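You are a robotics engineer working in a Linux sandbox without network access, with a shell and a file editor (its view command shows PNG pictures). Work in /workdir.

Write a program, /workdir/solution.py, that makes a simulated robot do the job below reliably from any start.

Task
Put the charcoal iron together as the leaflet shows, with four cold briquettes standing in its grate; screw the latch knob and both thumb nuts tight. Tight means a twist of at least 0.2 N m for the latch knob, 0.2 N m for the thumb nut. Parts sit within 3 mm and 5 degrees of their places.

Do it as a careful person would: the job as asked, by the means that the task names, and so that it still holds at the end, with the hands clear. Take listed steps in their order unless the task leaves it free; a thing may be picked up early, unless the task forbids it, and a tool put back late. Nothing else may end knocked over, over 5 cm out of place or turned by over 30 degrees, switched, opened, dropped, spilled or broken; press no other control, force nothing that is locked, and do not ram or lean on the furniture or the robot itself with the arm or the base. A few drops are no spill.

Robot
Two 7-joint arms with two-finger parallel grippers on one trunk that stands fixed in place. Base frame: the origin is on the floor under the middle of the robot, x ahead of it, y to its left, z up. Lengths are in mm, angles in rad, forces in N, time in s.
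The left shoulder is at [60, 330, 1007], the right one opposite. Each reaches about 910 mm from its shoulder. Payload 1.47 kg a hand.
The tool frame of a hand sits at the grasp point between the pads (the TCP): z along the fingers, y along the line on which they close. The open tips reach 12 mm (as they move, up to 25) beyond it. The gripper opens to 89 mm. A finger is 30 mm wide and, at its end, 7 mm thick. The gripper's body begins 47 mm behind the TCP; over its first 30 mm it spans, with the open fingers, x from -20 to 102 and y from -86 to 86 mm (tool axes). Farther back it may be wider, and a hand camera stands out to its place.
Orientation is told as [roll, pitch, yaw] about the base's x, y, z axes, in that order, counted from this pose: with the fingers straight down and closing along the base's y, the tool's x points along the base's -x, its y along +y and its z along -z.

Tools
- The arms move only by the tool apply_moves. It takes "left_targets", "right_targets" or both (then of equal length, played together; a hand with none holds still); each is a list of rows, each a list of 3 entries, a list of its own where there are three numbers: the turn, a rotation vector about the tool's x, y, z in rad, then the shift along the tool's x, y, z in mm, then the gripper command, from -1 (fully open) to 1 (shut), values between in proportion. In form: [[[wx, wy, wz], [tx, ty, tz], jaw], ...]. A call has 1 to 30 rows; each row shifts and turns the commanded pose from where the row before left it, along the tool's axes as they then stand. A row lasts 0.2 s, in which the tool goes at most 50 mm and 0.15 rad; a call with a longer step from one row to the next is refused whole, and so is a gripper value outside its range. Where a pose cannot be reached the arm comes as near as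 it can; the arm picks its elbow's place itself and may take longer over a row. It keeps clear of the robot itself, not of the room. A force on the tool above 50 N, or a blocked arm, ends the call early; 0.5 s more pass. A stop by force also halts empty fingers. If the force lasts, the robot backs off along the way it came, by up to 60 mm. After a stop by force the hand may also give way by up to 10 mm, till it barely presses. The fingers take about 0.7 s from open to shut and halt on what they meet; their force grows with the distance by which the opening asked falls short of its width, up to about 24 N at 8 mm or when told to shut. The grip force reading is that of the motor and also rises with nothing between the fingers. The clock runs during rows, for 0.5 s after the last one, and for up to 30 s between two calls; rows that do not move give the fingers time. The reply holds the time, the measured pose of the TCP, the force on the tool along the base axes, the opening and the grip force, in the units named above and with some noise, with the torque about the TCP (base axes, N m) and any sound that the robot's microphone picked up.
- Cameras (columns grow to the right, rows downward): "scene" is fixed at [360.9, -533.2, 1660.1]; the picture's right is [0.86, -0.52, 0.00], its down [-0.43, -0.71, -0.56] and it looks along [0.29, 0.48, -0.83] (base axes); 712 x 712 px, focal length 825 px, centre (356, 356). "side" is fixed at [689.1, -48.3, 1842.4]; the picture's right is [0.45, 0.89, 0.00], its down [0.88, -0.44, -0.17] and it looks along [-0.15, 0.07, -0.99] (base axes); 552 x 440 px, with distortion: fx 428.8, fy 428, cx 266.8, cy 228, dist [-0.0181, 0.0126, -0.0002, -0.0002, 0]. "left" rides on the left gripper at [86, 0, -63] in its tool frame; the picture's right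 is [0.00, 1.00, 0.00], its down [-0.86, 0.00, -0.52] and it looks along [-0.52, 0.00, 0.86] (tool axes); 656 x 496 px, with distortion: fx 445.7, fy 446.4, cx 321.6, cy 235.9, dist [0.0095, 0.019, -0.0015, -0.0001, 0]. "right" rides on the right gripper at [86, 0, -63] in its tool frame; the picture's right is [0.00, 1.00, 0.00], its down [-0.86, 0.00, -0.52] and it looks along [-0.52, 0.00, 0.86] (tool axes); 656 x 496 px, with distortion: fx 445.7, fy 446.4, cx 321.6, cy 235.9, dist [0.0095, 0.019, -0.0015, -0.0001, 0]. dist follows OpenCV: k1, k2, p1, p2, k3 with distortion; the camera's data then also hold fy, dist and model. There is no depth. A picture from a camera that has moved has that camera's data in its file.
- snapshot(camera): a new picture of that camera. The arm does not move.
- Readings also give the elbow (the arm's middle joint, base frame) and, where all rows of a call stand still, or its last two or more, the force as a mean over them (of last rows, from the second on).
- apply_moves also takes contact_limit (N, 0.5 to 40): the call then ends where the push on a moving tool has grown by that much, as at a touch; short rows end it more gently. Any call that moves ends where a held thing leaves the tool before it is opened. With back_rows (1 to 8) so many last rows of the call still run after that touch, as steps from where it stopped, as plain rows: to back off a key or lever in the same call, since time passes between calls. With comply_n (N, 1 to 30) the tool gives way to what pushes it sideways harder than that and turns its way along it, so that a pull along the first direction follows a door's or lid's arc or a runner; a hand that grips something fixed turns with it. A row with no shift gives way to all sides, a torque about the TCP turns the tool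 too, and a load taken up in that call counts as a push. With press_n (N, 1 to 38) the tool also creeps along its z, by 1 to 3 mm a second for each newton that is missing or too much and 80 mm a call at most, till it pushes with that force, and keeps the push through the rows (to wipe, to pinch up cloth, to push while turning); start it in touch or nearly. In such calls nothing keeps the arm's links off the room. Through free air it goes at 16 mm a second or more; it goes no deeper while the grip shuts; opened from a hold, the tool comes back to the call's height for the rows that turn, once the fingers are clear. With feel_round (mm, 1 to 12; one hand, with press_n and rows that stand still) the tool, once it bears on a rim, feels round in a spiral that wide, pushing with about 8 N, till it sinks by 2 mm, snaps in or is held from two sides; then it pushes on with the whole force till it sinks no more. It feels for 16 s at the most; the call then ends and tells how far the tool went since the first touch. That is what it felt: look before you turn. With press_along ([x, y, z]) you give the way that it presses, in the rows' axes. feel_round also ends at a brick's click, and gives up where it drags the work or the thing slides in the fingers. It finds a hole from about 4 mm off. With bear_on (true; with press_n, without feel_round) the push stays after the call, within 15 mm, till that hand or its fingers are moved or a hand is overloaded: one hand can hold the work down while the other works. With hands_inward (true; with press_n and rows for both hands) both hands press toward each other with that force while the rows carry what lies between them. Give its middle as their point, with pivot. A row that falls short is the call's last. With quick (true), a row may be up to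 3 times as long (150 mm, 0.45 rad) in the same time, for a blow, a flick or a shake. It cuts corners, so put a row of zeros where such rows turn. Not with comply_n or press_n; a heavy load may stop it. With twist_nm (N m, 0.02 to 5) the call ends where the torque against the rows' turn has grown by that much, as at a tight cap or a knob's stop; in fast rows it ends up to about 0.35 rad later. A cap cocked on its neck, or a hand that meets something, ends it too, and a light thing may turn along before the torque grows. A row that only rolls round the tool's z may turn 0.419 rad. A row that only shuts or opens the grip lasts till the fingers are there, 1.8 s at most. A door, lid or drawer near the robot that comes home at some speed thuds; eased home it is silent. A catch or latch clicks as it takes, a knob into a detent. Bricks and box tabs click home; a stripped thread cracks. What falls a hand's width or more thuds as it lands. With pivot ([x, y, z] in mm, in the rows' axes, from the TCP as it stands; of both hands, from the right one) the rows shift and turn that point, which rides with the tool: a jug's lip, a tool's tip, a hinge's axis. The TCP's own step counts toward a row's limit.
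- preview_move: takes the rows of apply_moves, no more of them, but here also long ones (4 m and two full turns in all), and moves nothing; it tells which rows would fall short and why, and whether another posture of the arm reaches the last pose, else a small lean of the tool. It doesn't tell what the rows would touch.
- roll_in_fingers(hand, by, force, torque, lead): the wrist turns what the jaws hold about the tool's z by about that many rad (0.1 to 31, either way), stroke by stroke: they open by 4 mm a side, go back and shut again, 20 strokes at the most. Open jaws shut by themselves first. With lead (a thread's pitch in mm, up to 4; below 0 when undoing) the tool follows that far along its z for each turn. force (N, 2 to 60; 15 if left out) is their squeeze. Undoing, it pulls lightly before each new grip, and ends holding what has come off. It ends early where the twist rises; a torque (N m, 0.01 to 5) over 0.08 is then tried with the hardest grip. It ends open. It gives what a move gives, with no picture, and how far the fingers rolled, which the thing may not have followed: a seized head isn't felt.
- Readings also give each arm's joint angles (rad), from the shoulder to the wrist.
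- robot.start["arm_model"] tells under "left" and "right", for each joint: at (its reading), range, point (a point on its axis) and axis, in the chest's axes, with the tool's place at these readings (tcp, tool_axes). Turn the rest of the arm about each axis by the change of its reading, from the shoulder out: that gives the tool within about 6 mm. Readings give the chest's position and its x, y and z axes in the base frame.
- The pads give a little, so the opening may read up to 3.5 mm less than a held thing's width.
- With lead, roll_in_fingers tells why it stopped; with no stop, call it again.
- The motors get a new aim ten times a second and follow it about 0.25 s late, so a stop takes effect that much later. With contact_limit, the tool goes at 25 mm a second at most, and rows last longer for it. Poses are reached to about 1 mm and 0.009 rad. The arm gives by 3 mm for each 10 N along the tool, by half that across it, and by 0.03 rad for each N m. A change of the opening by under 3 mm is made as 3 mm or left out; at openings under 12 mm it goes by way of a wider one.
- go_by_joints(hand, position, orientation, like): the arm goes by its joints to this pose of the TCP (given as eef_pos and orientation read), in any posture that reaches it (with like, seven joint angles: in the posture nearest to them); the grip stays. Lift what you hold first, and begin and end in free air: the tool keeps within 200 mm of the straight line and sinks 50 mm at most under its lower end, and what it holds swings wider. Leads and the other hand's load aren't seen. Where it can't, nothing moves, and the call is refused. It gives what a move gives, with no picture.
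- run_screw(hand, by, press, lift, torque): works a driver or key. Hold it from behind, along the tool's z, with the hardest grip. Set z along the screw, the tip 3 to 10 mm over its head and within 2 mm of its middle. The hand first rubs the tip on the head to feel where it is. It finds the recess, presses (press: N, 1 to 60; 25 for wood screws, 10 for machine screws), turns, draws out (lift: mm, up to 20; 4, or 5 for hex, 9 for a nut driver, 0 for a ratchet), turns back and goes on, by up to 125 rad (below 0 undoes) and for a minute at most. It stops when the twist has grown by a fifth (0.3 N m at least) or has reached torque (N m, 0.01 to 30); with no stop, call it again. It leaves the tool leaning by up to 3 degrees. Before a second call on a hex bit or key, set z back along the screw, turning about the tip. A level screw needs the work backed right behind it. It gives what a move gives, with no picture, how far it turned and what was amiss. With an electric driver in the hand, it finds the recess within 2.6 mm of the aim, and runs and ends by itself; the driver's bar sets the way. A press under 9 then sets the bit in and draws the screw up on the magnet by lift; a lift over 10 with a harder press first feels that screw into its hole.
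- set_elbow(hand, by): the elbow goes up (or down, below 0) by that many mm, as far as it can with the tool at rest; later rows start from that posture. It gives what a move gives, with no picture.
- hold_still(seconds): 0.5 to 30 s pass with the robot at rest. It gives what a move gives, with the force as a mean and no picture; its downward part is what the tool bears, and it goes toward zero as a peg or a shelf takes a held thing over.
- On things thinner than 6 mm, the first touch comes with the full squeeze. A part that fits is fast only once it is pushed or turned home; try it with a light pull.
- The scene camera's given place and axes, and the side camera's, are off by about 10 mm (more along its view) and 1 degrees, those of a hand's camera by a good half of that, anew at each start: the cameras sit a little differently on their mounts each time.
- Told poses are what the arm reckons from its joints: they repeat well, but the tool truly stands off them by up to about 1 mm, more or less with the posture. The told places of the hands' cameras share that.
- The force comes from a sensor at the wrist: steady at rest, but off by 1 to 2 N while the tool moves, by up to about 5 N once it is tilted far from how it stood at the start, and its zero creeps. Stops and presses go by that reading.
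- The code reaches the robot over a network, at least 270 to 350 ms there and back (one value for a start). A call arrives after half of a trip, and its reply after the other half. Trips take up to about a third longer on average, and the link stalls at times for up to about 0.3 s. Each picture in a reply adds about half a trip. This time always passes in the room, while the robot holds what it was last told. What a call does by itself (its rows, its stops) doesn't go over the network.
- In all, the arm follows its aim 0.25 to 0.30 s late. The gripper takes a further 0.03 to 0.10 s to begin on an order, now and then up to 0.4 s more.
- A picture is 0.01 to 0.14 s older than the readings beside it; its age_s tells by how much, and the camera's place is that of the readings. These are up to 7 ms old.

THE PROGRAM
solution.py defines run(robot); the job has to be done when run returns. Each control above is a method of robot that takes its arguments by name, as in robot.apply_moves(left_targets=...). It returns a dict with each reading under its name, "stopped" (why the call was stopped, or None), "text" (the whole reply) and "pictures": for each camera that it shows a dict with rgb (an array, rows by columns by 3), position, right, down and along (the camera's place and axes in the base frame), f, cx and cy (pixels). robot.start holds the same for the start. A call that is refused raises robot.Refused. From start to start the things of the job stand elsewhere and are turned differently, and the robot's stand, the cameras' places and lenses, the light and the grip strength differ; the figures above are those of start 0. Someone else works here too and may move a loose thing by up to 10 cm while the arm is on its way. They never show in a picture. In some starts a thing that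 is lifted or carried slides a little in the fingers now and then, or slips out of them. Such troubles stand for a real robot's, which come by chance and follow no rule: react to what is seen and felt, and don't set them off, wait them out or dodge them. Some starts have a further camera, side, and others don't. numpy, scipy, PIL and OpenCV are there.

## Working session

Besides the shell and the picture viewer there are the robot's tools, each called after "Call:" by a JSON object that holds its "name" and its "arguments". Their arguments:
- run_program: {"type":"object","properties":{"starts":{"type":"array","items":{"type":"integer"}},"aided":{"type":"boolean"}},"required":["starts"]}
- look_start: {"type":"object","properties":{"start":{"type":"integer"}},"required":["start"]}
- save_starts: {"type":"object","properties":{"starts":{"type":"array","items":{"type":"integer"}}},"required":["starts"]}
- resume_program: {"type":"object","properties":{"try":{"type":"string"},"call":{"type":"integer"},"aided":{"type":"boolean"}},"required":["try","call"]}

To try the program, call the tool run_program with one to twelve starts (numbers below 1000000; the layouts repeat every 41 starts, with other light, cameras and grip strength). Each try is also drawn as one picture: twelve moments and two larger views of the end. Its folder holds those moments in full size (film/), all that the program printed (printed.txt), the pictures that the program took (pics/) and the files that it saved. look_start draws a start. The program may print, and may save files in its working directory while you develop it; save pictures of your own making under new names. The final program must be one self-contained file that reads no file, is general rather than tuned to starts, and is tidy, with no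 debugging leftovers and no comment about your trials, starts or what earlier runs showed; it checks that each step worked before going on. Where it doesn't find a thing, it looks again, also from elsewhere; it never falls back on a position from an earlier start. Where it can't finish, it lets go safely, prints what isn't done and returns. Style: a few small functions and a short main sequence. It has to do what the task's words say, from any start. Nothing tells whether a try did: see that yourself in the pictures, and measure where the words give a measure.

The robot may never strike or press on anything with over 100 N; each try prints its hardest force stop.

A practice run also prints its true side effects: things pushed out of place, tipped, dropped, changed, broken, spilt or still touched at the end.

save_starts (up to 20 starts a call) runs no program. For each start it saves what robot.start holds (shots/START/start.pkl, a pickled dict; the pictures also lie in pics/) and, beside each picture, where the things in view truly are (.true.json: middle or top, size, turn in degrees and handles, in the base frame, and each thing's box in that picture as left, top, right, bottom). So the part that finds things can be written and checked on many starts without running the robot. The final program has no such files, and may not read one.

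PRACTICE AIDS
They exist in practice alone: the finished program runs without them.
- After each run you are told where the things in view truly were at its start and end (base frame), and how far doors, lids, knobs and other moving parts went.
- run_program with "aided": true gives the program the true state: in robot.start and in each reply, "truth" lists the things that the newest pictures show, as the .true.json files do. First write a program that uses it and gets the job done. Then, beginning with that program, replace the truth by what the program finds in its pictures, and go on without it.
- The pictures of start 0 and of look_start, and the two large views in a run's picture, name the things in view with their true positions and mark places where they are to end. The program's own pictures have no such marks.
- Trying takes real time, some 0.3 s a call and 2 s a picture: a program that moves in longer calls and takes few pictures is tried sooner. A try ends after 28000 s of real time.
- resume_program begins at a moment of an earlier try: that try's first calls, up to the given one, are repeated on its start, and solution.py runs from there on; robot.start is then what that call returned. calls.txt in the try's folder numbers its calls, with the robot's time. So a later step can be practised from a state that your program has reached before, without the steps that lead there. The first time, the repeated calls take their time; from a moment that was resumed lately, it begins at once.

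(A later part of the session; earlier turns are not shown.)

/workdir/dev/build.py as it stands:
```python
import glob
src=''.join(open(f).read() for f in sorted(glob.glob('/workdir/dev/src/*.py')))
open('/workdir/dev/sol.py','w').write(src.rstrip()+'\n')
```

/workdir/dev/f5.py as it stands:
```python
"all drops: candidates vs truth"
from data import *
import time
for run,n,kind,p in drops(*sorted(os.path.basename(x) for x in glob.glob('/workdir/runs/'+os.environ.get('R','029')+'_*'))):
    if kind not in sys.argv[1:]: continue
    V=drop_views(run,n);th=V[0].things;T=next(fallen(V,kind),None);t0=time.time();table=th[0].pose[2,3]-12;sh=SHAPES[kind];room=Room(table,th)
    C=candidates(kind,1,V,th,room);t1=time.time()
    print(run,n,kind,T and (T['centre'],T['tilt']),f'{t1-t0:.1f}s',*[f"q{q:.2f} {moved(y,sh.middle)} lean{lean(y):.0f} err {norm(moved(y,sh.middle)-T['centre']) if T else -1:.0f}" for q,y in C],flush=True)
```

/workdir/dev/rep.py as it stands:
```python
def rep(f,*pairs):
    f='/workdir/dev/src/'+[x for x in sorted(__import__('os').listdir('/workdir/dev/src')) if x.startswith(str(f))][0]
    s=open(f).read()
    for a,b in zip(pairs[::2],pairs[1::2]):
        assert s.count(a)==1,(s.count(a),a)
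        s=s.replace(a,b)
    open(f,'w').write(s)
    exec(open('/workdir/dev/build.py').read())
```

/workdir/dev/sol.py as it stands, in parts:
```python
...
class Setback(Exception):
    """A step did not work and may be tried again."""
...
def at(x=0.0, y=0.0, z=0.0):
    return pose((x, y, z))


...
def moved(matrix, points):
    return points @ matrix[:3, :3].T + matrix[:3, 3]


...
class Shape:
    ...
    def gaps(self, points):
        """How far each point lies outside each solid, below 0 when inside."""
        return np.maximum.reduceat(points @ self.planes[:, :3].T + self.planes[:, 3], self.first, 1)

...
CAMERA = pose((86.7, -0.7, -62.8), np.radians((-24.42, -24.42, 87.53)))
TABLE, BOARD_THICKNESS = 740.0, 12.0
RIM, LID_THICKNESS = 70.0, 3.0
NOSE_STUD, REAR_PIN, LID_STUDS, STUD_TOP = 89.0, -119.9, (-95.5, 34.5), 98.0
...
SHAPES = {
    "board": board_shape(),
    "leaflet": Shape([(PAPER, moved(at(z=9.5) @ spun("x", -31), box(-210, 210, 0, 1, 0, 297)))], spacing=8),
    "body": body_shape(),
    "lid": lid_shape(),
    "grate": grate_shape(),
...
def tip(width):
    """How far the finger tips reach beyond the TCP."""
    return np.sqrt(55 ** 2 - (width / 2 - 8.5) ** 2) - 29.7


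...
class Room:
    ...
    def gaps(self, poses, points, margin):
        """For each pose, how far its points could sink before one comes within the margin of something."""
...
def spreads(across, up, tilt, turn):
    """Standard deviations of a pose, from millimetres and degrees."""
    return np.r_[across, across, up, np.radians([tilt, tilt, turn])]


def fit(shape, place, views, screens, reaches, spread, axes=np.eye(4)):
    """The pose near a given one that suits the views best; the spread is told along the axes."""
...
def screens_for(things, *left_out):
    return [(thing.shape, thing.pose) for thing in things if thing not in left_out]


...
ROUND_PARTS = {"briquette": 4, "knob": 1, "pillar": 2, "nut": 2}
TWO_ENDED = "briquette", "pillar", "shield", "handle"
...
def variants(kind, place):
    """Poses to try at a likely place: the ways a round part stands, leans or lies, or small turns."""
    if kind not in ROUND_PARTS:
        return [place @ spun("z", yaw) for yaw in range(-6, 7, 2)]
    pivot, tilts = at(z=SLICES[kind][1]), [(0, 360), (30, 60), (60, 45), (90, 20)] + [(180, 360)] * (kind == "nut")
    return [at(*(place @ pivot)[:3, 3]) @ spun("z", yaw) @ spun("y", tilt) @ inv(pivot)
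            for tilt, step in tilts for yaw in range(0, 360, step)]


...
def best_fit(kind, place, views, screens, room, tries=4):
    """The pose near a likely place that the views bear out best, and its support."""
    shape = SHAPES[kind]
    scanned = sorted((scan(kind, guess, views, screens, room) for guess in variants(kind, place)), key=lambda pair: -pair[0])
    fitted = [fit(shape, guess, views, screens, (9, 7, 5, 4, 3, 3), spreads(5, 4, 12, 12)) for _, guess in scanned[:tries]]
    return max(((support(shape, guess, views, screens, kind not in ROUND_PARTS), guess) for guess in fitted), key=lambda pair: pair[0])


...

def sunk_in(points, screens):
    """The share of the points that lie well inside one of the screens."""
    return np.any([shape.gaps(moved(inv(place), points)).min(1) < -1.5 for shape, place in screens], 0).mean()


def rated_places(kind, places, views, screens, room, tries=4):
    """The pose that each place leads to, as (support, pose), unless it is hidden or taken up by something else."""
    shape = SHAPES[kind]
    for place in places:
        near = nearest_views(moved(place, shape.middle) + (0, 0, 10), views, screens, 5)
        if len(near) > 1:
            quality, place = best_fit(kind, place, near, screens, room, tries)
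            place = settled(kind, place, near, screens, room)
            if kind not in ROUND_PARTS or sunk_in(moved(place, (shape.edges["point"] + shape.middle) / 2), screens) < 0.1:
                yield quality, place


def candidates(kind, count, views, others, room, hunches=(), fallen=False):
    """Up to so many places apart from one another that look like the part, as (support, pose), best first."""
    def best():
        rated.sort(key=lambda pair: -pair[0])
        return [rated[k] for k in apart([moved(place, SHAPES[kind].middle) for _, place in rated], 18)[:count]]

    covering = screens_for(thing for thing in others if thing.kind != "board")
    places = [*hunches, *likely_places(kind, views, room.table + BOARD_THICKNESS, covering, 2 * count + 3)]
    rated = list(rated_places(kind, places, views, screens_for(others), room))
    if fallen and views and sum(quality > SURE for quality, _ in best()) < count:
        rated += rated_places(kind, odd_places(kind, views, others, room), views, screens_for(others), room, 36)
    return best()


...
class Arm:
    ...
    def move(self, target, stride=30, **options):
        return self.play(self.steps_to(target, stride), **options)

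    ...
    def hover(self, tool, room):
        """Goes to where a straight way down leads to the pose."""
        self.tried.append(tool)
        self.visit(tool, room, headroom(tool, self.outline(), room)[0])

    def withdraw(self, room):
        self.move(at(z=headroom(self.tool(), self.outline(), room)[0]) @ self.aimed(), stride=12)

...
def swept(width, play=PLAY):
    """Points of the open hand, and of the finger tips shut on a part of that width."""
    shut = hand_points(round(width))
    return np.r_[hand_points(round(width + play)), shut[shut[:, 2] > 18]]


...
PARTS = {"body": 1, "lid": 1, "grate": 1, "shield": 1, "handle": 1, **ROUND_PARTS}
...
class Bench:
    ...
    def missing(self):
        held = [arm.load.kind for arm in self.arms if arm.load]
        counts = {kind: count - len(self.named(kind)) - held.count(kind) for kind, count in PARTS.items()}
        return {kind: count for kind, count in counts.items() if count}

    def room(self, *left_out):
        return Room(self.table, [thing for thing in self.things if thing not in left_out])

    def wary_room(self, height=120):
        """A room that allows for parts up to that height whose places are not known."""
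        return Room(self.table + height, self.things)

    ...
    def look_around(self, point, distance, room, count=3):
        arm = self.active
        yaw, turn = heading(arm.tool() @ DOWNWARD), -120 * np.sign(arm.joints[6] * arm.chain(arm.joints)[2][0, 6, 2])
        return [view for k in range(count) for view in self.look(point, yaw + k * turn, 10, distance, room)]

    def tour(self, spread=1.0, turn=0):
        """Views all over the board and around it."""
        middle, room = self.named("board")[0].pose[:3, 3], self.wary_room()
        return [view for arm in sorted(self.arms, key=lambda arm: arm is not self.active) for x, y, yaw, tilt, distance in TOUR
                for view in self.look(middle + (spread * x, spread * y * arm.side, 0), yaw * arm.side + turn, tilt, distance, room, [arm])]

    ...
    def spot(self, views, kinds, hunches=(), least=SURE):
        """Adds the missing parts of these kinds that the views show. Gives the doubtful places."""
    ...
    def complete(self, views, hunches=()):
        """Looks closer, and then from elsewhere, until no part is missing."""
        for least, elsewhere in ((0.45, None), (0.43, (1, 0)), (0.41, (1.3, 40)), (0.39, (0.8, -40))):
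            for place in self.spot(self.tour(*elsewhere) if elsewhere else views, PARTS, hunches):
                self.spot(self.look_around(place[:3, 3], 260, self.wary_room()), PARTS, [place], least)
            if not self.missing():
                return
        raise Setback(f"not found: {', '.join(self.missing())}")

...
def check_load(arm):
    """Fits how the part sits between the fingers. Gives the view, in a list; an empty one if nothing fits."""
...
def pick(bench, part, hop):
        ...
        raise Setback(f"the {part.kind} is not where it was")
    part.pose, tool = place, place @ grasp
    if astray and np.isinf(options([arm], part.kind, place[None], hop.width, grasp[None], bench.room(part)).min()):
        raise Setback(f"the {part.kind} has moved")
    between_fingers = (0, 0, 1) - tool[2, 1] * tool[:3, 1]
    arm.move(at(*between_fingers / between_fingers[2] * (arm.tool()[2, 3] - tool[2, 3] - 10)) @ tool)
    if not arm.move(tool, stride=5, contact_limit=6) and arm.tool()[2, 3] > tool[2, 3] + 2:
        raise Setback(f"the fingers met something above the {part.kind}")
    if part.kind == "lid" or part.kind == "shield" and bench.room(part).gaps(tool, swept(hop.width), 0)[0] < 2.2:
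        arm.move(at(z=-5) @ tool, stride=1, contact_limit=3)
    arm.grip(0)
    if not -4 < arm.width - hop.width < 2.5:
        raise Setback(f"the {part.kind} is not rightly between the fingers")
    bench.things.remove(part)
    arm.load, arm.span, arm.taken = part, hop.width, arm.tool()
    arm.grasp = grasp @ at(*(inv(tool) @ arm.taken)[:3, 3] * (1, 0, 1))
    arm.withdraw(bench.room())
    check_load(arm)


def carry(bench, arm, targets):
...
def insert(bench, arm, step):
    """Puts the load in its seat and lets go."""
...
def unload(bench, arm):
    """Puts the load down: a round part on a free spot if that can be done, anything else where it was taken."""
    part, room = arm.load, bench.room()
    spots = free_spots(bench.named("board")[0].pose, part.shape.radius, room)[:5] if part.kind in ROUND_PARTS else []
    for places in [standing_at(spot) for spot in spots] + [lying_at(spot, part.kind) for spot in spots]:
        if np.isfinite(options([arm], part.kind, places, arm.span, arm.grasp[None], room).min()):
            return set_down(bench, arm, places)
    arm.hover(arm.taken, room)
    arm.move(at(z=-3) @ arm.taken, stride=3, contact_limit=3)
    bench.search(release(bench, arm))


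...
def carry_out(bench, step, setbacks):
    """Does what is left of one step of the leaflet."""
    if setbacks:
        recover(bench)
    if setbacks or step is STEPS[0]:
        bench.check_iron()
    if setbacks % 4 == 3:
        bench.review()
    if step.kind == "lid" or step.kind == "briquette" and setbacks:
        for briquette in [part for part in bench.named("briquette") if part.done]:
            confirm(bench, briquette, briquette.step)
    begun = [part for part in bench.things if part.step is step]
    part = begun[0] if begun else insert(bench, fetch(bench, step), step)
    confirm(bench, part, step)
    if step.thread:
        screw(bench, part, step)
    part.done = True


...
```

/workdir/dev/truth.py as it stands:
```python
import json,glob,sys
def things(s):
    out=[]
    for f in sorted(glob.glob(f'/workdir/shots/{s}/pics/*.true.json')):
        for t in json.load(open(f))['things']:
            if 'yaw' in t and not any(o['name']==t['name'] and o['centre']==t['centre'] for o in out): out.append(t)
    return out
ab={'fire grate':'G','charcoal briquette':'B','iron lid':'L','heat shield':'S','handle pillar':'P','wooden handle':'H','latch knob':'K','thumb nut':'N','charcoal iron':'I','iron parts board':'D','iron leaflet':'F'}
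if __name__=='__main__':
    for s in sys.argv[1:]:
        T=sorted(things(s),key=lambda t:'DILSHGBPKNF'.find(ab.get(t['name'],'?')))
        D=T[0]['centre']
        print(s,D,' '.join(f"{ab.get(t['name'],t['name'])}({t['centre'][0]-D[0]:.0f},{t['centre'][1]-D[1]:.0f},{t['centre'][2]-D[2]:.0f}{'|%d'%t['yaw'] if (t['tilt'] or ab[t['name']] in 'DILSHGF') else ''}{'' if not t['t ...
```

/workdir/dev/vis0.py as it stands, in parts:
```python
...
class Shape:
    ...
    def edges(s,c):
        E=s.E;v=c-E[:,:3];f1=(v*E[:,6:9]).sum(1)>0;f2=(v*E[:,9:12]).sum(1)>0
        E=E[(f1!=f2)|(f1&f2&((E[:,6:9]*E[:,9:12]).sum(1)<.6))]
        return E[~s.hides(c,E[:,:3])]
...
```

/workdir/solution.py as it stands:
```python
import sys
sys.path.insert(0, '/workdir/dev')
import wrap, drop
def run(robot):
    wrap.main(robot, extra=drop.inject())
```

View /workdir/view/a.png

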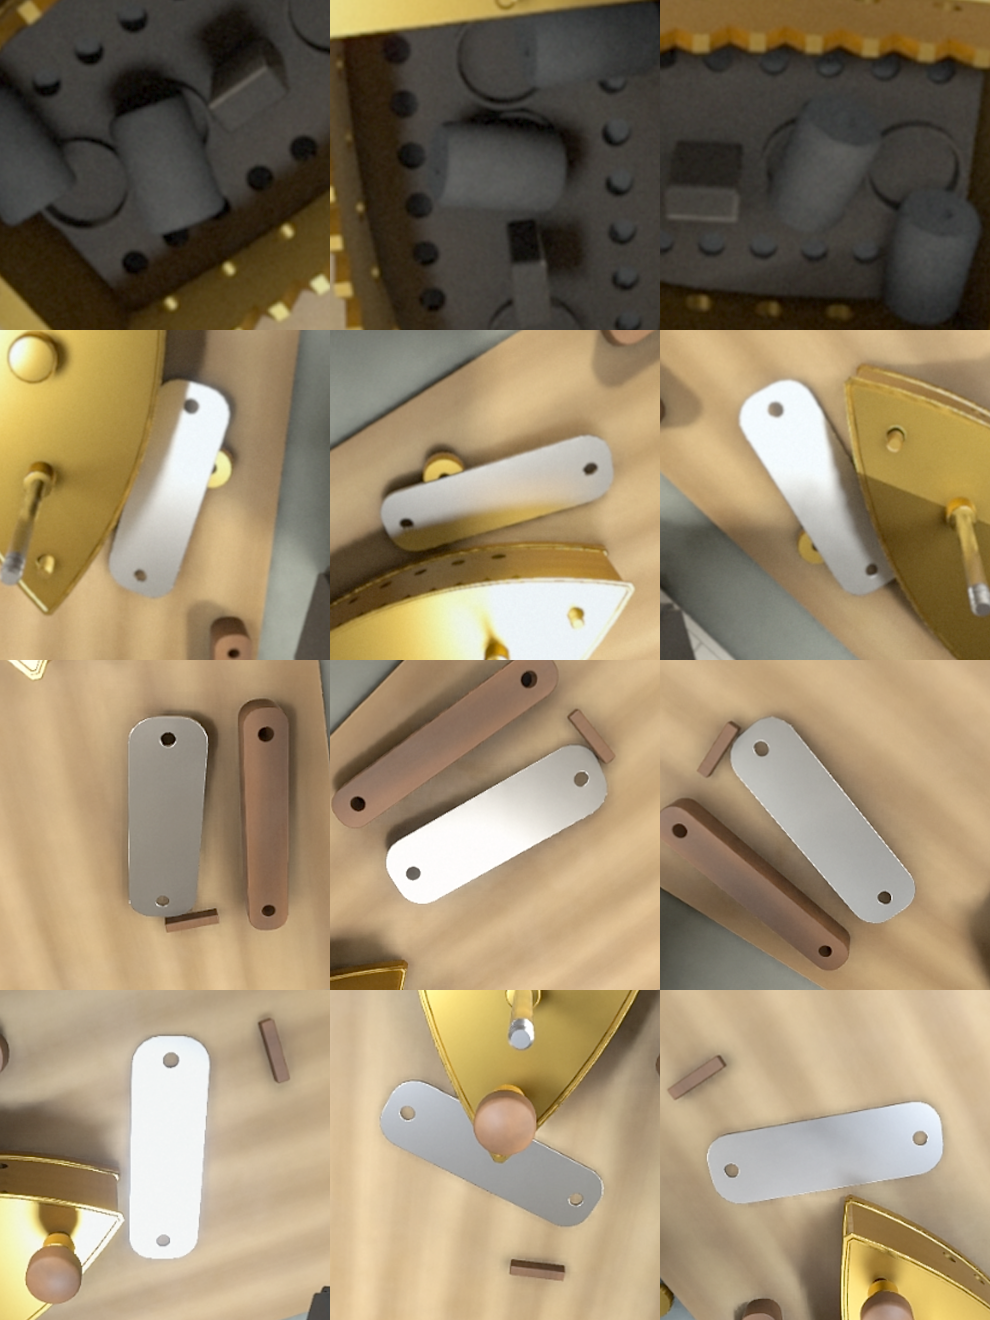

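```bash
cd /workdir/dev; ./lg 030_start102 242 760 190 | grep -v "\. [lr] \|hold_" | cut -c1-190 | head -60; echo; ./lg 030_start94 1799 1860 190 | grep -v "hold_" | head -50; echo; grep -h -B3 "< check_load.* q0.[01]" ../runs/02[67]_*/log.txt | grep -c "< check_load"; grep -H "< check_load.* q0.[01]" ../runs/02[67]_*/log.txt ../runs/030_*/log.txt | cut -c1-200
```

```text
[242 463s] DROP briquette from [477.8 -17.8 881. ] step 11.0
[243 465s] ! SETBACK carry the briquette slipped out
[243 465s] ! SETBACK insert the briquette slipped out
[243 465s] ==== STEP 2 briquette try 1 real 716
[243 465s] > recover 
[244 467s] > search 
[255 484s] = candidates briquette [(0.36, '[ 521.6 -186.3 786.4]', 90)]
[265 526s] = candidates briquette [(0.31, '[536.2 -19.3 808.5]', 55)]
[265 526s] > tour 
[341 660s] = candidates briquette [(0.38, '[190.4 1.4 760. ]', 58)]
[351 705s] = candidates briquette [(0.34, '[183.2 197.5 762.3]', 48)]
[351 705s] > tour 
[433 842s] = candidates briquette [(0.37, '[ 527.6 -191.8 778.5]', 90)]
[446 894s] = candidates briquette [(0.32, '[ 508.2 -184.6 778.6]', 90)]
[446 894s] > tour 
[527 1042s] = candidates briquette [(0.43, '[506.8 -40.5 790.3]', 75)]
[540 1096s] = candidates briquette [(0.28, '[530.6 -9. 812.5]', 59)]
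[540 1096s] ! SETBACK search not found: briquette
[540 1096s] ! SETBACK recover not found: briquette
[540 1096s] ==== STEP 2 briquette try 2 real 1662
[540 1096s] > recover 
[541 1128s] > check_iron 
[548 1138s] = refit body q0.69 moved [-0. 0.2 -0.3] est[514.9 -97.7 793.7] lean0.1 err[-0.1 0.3 -0.3] tilt0 dyaw-0.0
[548 1138s] > sits 
[555 1151s] = refit body q0.68 moved [-0.1 0.1 0.4] est[514.8 -97.8 794.4] lean0.1 err[-0.2 0.2 0.4] tilt0 dyaw-0.0
[555 1151s] = refit briquette q0.18 moved [-1.1 -0.1 -0.3] est[512.7 -7.3 791.5] lean0.8 err[-27.3 -6.3 2.5] tilt102
[555 1151s] < sits False
[555 1151s] > sits 
[562 1161s] = refit body q0.69 moved [-0.1 0.2 0.4] est[514.8 -97.7 794.4] lean0.2 err[-0.2 0.3 0.4] tilt0 dyaw-0.0
[562 1161s] = refit briquette q0.17 moved [-1.3 -0.2 -0. ] est[512.5 -7.3 791.8] lean0.9 err[-27.5 -6.3 2.8] tilt102
[562 1161s] < sits False
[562 1161s] > search 
[575 1183s] = candidates briquette [(0.54, '[540.4 -0.5 789.4]', 79), (0.45, '[506.5 -41.2 789.2]', 75)]
[586 1228s] = candidates briquette [(0.43, '[506.6 -40.9 790. ]', 75)]
[586 1228s] > tour 
[662 1374s] = candidates briquette [(0.38, '[191.4 0.3 761.2]', 58)]
[672 1420s] = candidates briquette [(0.16, '[185.4 166.6 762.7]', 35)]
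[672 1420s] > tour 
[752 1550s] = candidates briquette [(0.36, '[ 180.6 -212.6 760.5]', 64)]

[1799 3465s] DROP shield from [ 552.5 -367.9 860.9] step 16.0
[1800 3468s] . r 6 p [ 551.8 -295.4 908.5] w 0.0 F [ 0. -0.1 -1.3] Tz 0.01 G 22.8 {'heard': 'thud'} 
[1800 3468s] ! SETBACK carry the shield slipped out
[1800 3468s] ! SETBACK insert the shield slipped out
[1800 3468s] ==== STEP 7 shield try 5 real 4421
[1800 3468s] > recover 
[1801 3470s] . r 5 p [ 551.3 -295.7 958.3] w 0.0 F [-0.3 -0.1 -1.5] Tz 0.01 G 22.9 
[1801 3470s] > search 
[1802 3472s] . r 2 p [ 551.5 -295.6 958.1] w 88.8 F [ 0. 0. -1.5] Tz 0.01 G 0.0 
[1812 3486s] = candidates shield [(0.89, '[ 552.7 -349.9 763. ]', 6)]
[1812 3486s] > check_iron 
[1818 3498s] = refit lid q0.62 moved [-0.1 0. 0.5] est[514.3 -99.3 871.3] lean0.3 err[ 0.3 -0.3 0.3] tilt0 dyaw0.2
[1818 3498s] > pick shield right cost3.3 w50 at[ 552.7 -349.9 763. ] lean6 grasp[-0. 0. 23.6] tilt-0
[1819 3500s] . r 2 p [ 546.2 -111.8 997.5] w 60.8 F [-0.1 -0.2 -1.4] Tz 0.01 G 0.0 
[1823 3507s] = refit shield q0.66 moved [-0.1 0.3 -0. ] est[ 552.6 -349.6 763. ] lean6.4 err[-0.4 0.4 1. ] tilt6 dyaw0.2
[1824 3508s] . r 1 p [ 552.4 -353.1 824.9] w 60.8 F [ 0.3 -0.2 -1. ] Tz 0.02 G 0.0 
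[1825 3511s] . r 8 cl6 p [ 552. -353.4 784.9] w 60.8 F [ 0.2 -0.2 -1. ] Tz 0.01 G 0.0 
[1826 3513s] . r 2 p [ 552.6 -352.5 788.2] w 0.0 F [-1. 1.6 4.7] Tz 0.01 G 21.8 
[1826 3513s] ! SETBACK pick the shield is not rightly between the fingers
[1826 3513s] ==== STEP 7 shield try 6 real 4466
[1826 3513s] > recover 
[1827 3515s] . r 2 p [ 552.9 -352.2 789.3] w 10.8 F [-0.1 -0.6 0.6] Tz 0.01 G 0.0 
[1828 3517s] . r 5 p [ 552.2 -353.7 835.1] w 10.8 F [ 0.2 -0.1 -1.3] Tz 0.01 G 0.0 
[1828 3517s] > check_iron 
[1829 3519s] . r 2 p [ 552.3 -353.6 834.9] w 88.8 F [ 0.2 -0.2 -1.3] Tz 0.02 G 0.1 
[1834 3526s] ? ELSEWHERE shield [578.0, -353.0, 761.0] 18 -108.0 26
[1838 3533s] = refit lid q0.63 moved [-0. -0.2 0.6] est[514.3 -99.6 871.4] lean0.1 err[ 0.3 -0.6 0.4] tilt0 dyaw0.1
[1838 3533s] > pick shield right cost3.4 w50 at[ 552.6 -349.6 763. ] lean6 grasp[-0. 0. 23.6] tilt-0
[1839 3536s] . r 2 p [ 539.6 -122.3 997.1] w 60.8 F [-0.1 -0.3 -1.2] Tz 0.03 G 0.0 
[1842 3539s] = refit shield q0.05 moved [21.1 -2.4 -0. ] est[ 573.7 -352. 763. ] lean10.1 err[-4.3 1. 2. ] tilt18 dyaw5.0
[1842 3539s] > search 
[1843 3542s] . r 2 p [ 551.9 -353.4 834.5] w 88.8 F [ 0.3 0.1 -1.2] Tz 0.02 G 0.0 
[1856 3561s] = candidates shield [(0.73, '[ 577.9 -352.5 762. ]', 18)]
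[1856 3561s] ! SETBACK pick the shield is not where it was
[1856 3561s] GIVE UP shield the shield is not where it was
[1856 3561s] > clear_hands 

0
../runs/030_start97/log.txt:[468 848s]  < check_load slid[0. 0. 0. 0. 0. 0.] q0.00 est[ 563.  -109.8  838.7] lean0.4 err[-10.    4.2  28.7] tilt41 dyaw1.1
```

```bash
cd /workdir/dev
cat > /tmp/e5.py <<'EOF'
import sys; sys.path.insert(0,'/workdir/dev')
from rep import rep
rep(4,'''[(180, 360)] * (kind == "nut")''','''[(180, 360)] * (kind not in TWO_ENDED)''',
'''    fitted = [fit(shape, guess, views, screens, (9, 7, 5, 4, 3, 3), spreads(5, 4, 12, 12)) for _, guess in scanned[:tries]]
''','''    guesses = [place, *(guess for _, guess in scanned[:tries])]
    fitted = [fit(shape, guess, views, screens, (9, 7, 5, 4, 3, 3), spreads(5, 4, 12, 12)) for guess in guesses]
''','''def sunk_in(points, screens):
    """The share of the points that lie well inside one of the screens."""
    return np.any([shape.gaps(moved(inv(place), points)).min(1) < -1.5 for shape, place in screens], 0).mean()


def rated_places(kind, places, views, screens, room, tries=4):
    """The pose that each place leads to, as (support, pose), unless it is hidden or taken up by something else."""
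    shape = SHAPES[kind]
''','''def possible(shape, place, others):
    """Whether a part can lie there: not in front of the table, and not inside something else."""
    core = moved(place, (shape.edges["point"] + shape.middle) / 2)
    inside = [other.shape.gaps(moved(inv(other.pose), core)).min(1) < -1.5 for other in others]
    return np.any(inside, 0).mean() < 0.1 and moved(inv(others[0].pose), core)[:, 1].mean() > TABLE_FRONT


def rated_places(kind, places, views, others, room, tries=4):
    """The possible poses that the places lead to, as (support, pose)."""
    shape, screens = SHAPES[kind], screens_for(others)
''','''            if kind not in ROUND_PARTS or sunk_in(moved(place, (shape.edges["point"] + shape.middle) / 2), screens) < 0.1:
''','''            if possible(shape, place, others):
''','''rated_places(kind, places, views, screens_for(others), room))''','''rated_places(kind, places, views, others, room))''',
'''views, screens_for(others), room, 36)''','''views, others, room, 36)''')
rep(2,'''TABLE, BOARD_THICKNESS = 740.0, 12.0
''','''TABLE, TABLE_FRONT, BOARD_THICKNESS = 740.0, -235.0, 12.0
''')
rep(7,'''        for least, elsewhere in ((0.45, None), (0.43, (1, 0)), (0.41, (1.3, 40)), (0.39, (0.8, -40))):
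            for place in self.spot(self.tour(*elsewhere) if elsewhere else views, PARTS, hunches):
                self.spot(self.look_around(place[:3, 3], 260, self.wary_room()), PARTS, [place], least)
''','''        close = []
        for least, elsewhere in ((0.45, None), (0.41, (1, 0)), (0.39, (1.3, 40)), (0.37, (0.8, -40))):
            for place in self.spot((self.tour(*elsewhere) if elsewhere else views) + close, PARTS, hunches):
                close, hunches = close[-6:] + self.look_around(place[:3, 3], 260, self.wary_room()), [*hunches, place]
                self.spot(close, PARTS, [place], least)
''')
rep(8,'''    if part.kind == "lid" or part.kind == "shield" and bench.room(part).gaps(tool, swept(hop.width), 0)[0] < 2.2:
''','''    shallow = moved(grasp, np.array([0, 0, tip(hop.width)]))[2] > -1 or bench.room(part).gaps(tool, swept(hop.width), 0)[0] < 2.2
    if part.kind == "lid" or part.kind == "shield" and shallow:
''','''    arm.withdraw(bench.room())
    check_load(arm)
''','''    arm.withdraw(bench.room())
    if not check_load(arm):
        raise Setback(f"the {part.kind} hangs askew in the fingers")
''','''    arm.hover(arm.taken, room)
''','''    arm.hover(arm.taken, room)
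    arm.move(at(z=5) @ arm.taken, stride=5, contact_limit=10)
''','''    if step.kind == "lid" or step.kind == "briquette" and setbacks:
''','''    if step.kind == ("briquette" if setbacks else "lid"):
''')
EOF
python3 /tmp/e5.py; grep -h "> pick shield" ../runs/02[67]_*/log.txt | sed 's/.*grasp//' | sort | uniq -c; python3 - <<'EOF'
from data import *
from truth import *
EOF
sed -i 's/V=drop_views(run,n);th=V\[0\].things;T=next/V=drop_views(run,n);th=V[0].things;T=next/; s/candidates(kind,1,V,th,room);/candidates(kind,1,V,th,room,(),True);/' f5.py; (R=030 timeout 570 python3 f10.py 87:430 94:702 110:651 111:485 107:647 > /tmp/f3a.txt 2>&1 &) ; R=030 timeout 570 python3 f10.py 110:1571 87:1148 94:1799 100:712 102:242 2>&1 | tail; sleep 30; cat /tmp/f3a.txt
```

```text
      1 [ 0.  -0.  17.3] tilt-0
      2 [ 0.  -0.  23.6] tilt-0
     13 [-0.   0.  17.3] tilt-0
      6 [-0.   0.  23.6] tilt-0
      1 [-14.    0.   22.3] tilt-0
      2 [-4.7  0.  19.1] tilt-15
      1 [-5.7  0.  22.8] tilt15
030_start100 712 lid q0.46 [493. -56. 881.] lean11 36s | 4 w24 roll-5 lean11 (87s) | inf (0s) | inf (0s) |
030_start102 242 briquette q0.36 [ 522. -186.  786.] lean90 27s | inf (1s) | inf (3s) | 35 w40 roll0 lean0 (6s) |
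030_start110 1571 handle q0.68 [808. -18. 754.] lean4 1s | inf (1s) | inf (2s) | inf (1s) |
030_start87 1148 shield q0.74 [ 638. -126.  762.] lean17 1s | inf (0s) | inf (0s) | inf (1s) |
030_start94 1799 shield q0.89 [ 553. -350.  763.] lean6 1s | 3 w50 roll-1 lean6 (1s) | 24 w50 roll-1 lean6 (5s) | 34 w50 roll0 lean0 (5s) |
030_start107 647 handle q0.37 [516. -28. 836.] lean0 13s | 10 w28 roll0 lean15 (2s) | 12 w28 roll0 lean15 (7s) | 34 w28 roll-0 lean0 (12s) |
030_start110 651 knob q0.75 [ 546. -126.  769.] lean180 2s | inf (4s) | 42 w28 roll-0 lean60 (9s) | 30 w28 roll-0 lean0 (8s) |
030_start111 485 pillar q0.44 [577.  16. 837.] lean79 31s | 7 w20 roll0 lean71 (6s) | 9 w20 roll0 lean71 (2s) | 31 w20 roll-0 lean0 (17s) |
030_start87 430 knob q0.66 [ 361. -104.  758.] lean180 2s | inf (1s) | 42 w28 roll0 lean60 (8s) | 30 w28 roll-0 lean0 (6s) |
030_start94 702 knob q0.76 [ 500. -308.  770.] lean180 1s | inf (1s) | 42 w28 roll0 lean60 (6s) | 30 w28 roll-0 lean0 (6s) |
```

```bash
cd /workdir/dev; grep -h "> pick shield" ../runs/02[67]_*/log.txt | grep "23.6\]\|22\.[38]\]" | cut -c1-140; cat > /tmp/e6.py <<'EOF'
import sys; sys.path.insert(0,'/workdir/dev')
from rep import rep
rep(8,'''    for _ in range(5):
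        if step.kind in bench.missing():
''','''    for awkward in (45, 45, 99, 99, 99):
        if step.kind in bench.missing():
''','''in hops) > 45:''','''in hops) > awkward:''')
EOF
python3 /tmp/e6.py; cp sol.py sol_031.py; cat wrapper_solution.py; cp wrapper_solution.py ../solution.py; df -h /workdir | tail -1; du -sh ../runs
```

```text
[408 836s] > pick shield left cost5.0 at[663.2 -32.9 754.2] lean0 grasp[-0.   0.  23.6] tilt-0
[429 875s] > pick shield left cost5.2 at[663.5 -33.5 754.2] lean0 grasp[ 0.  -0.  23.6] tilt-0
[528 1031s] > pick shield left cost4.9 at[661.2 -32.3 754.1] lean0 grasp[-0.   0.  23.6] tilt-0
[549 1076s] > pick shield left cost4.5 at[656.3 -29.6 754.1] lean0 grasp[-0.   0.  23.6] tilt-0
[569 1112s] > pick shield left cost4.4 at[653.6 -28.5 754. ] lean0 grasp[-0.   0.  23.6] tilt-0
[594 1152s] > pick shield left cost7.1 at[664.7 -36.  753.8] lean0 grasp[ 0.  -0.  23.6] tilt-0
[693 1308s] > pick shield left cost7.4 at[665.  -36.7 753.8] lean0 grasp[-0.   0.  23.6] tilt-0
[714 1345s] > pick shield right cost7.8 at[667.5 -38.4 753.7] lean0 grasp[-0.   0.  23.6] tilt-0
[743 1395s] > pick shield right cost17.9 at[679.9 -46.2 751.7] lean10 grasp[-5.7  0.  22.8] tilt15
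[369 782s] > pick shield right cost3.6 at[ 555.1 -389.7  762. ] lean0 grasp[-14.    0.   22.3] tilt-0
import sys
sys.path.insert(0, '/workdir/dev')
import wrap
def run(robot):
    wrap.main(robot)
/dev/vda        252G  6.9G   75G   9% /
5.3G	../runs
```

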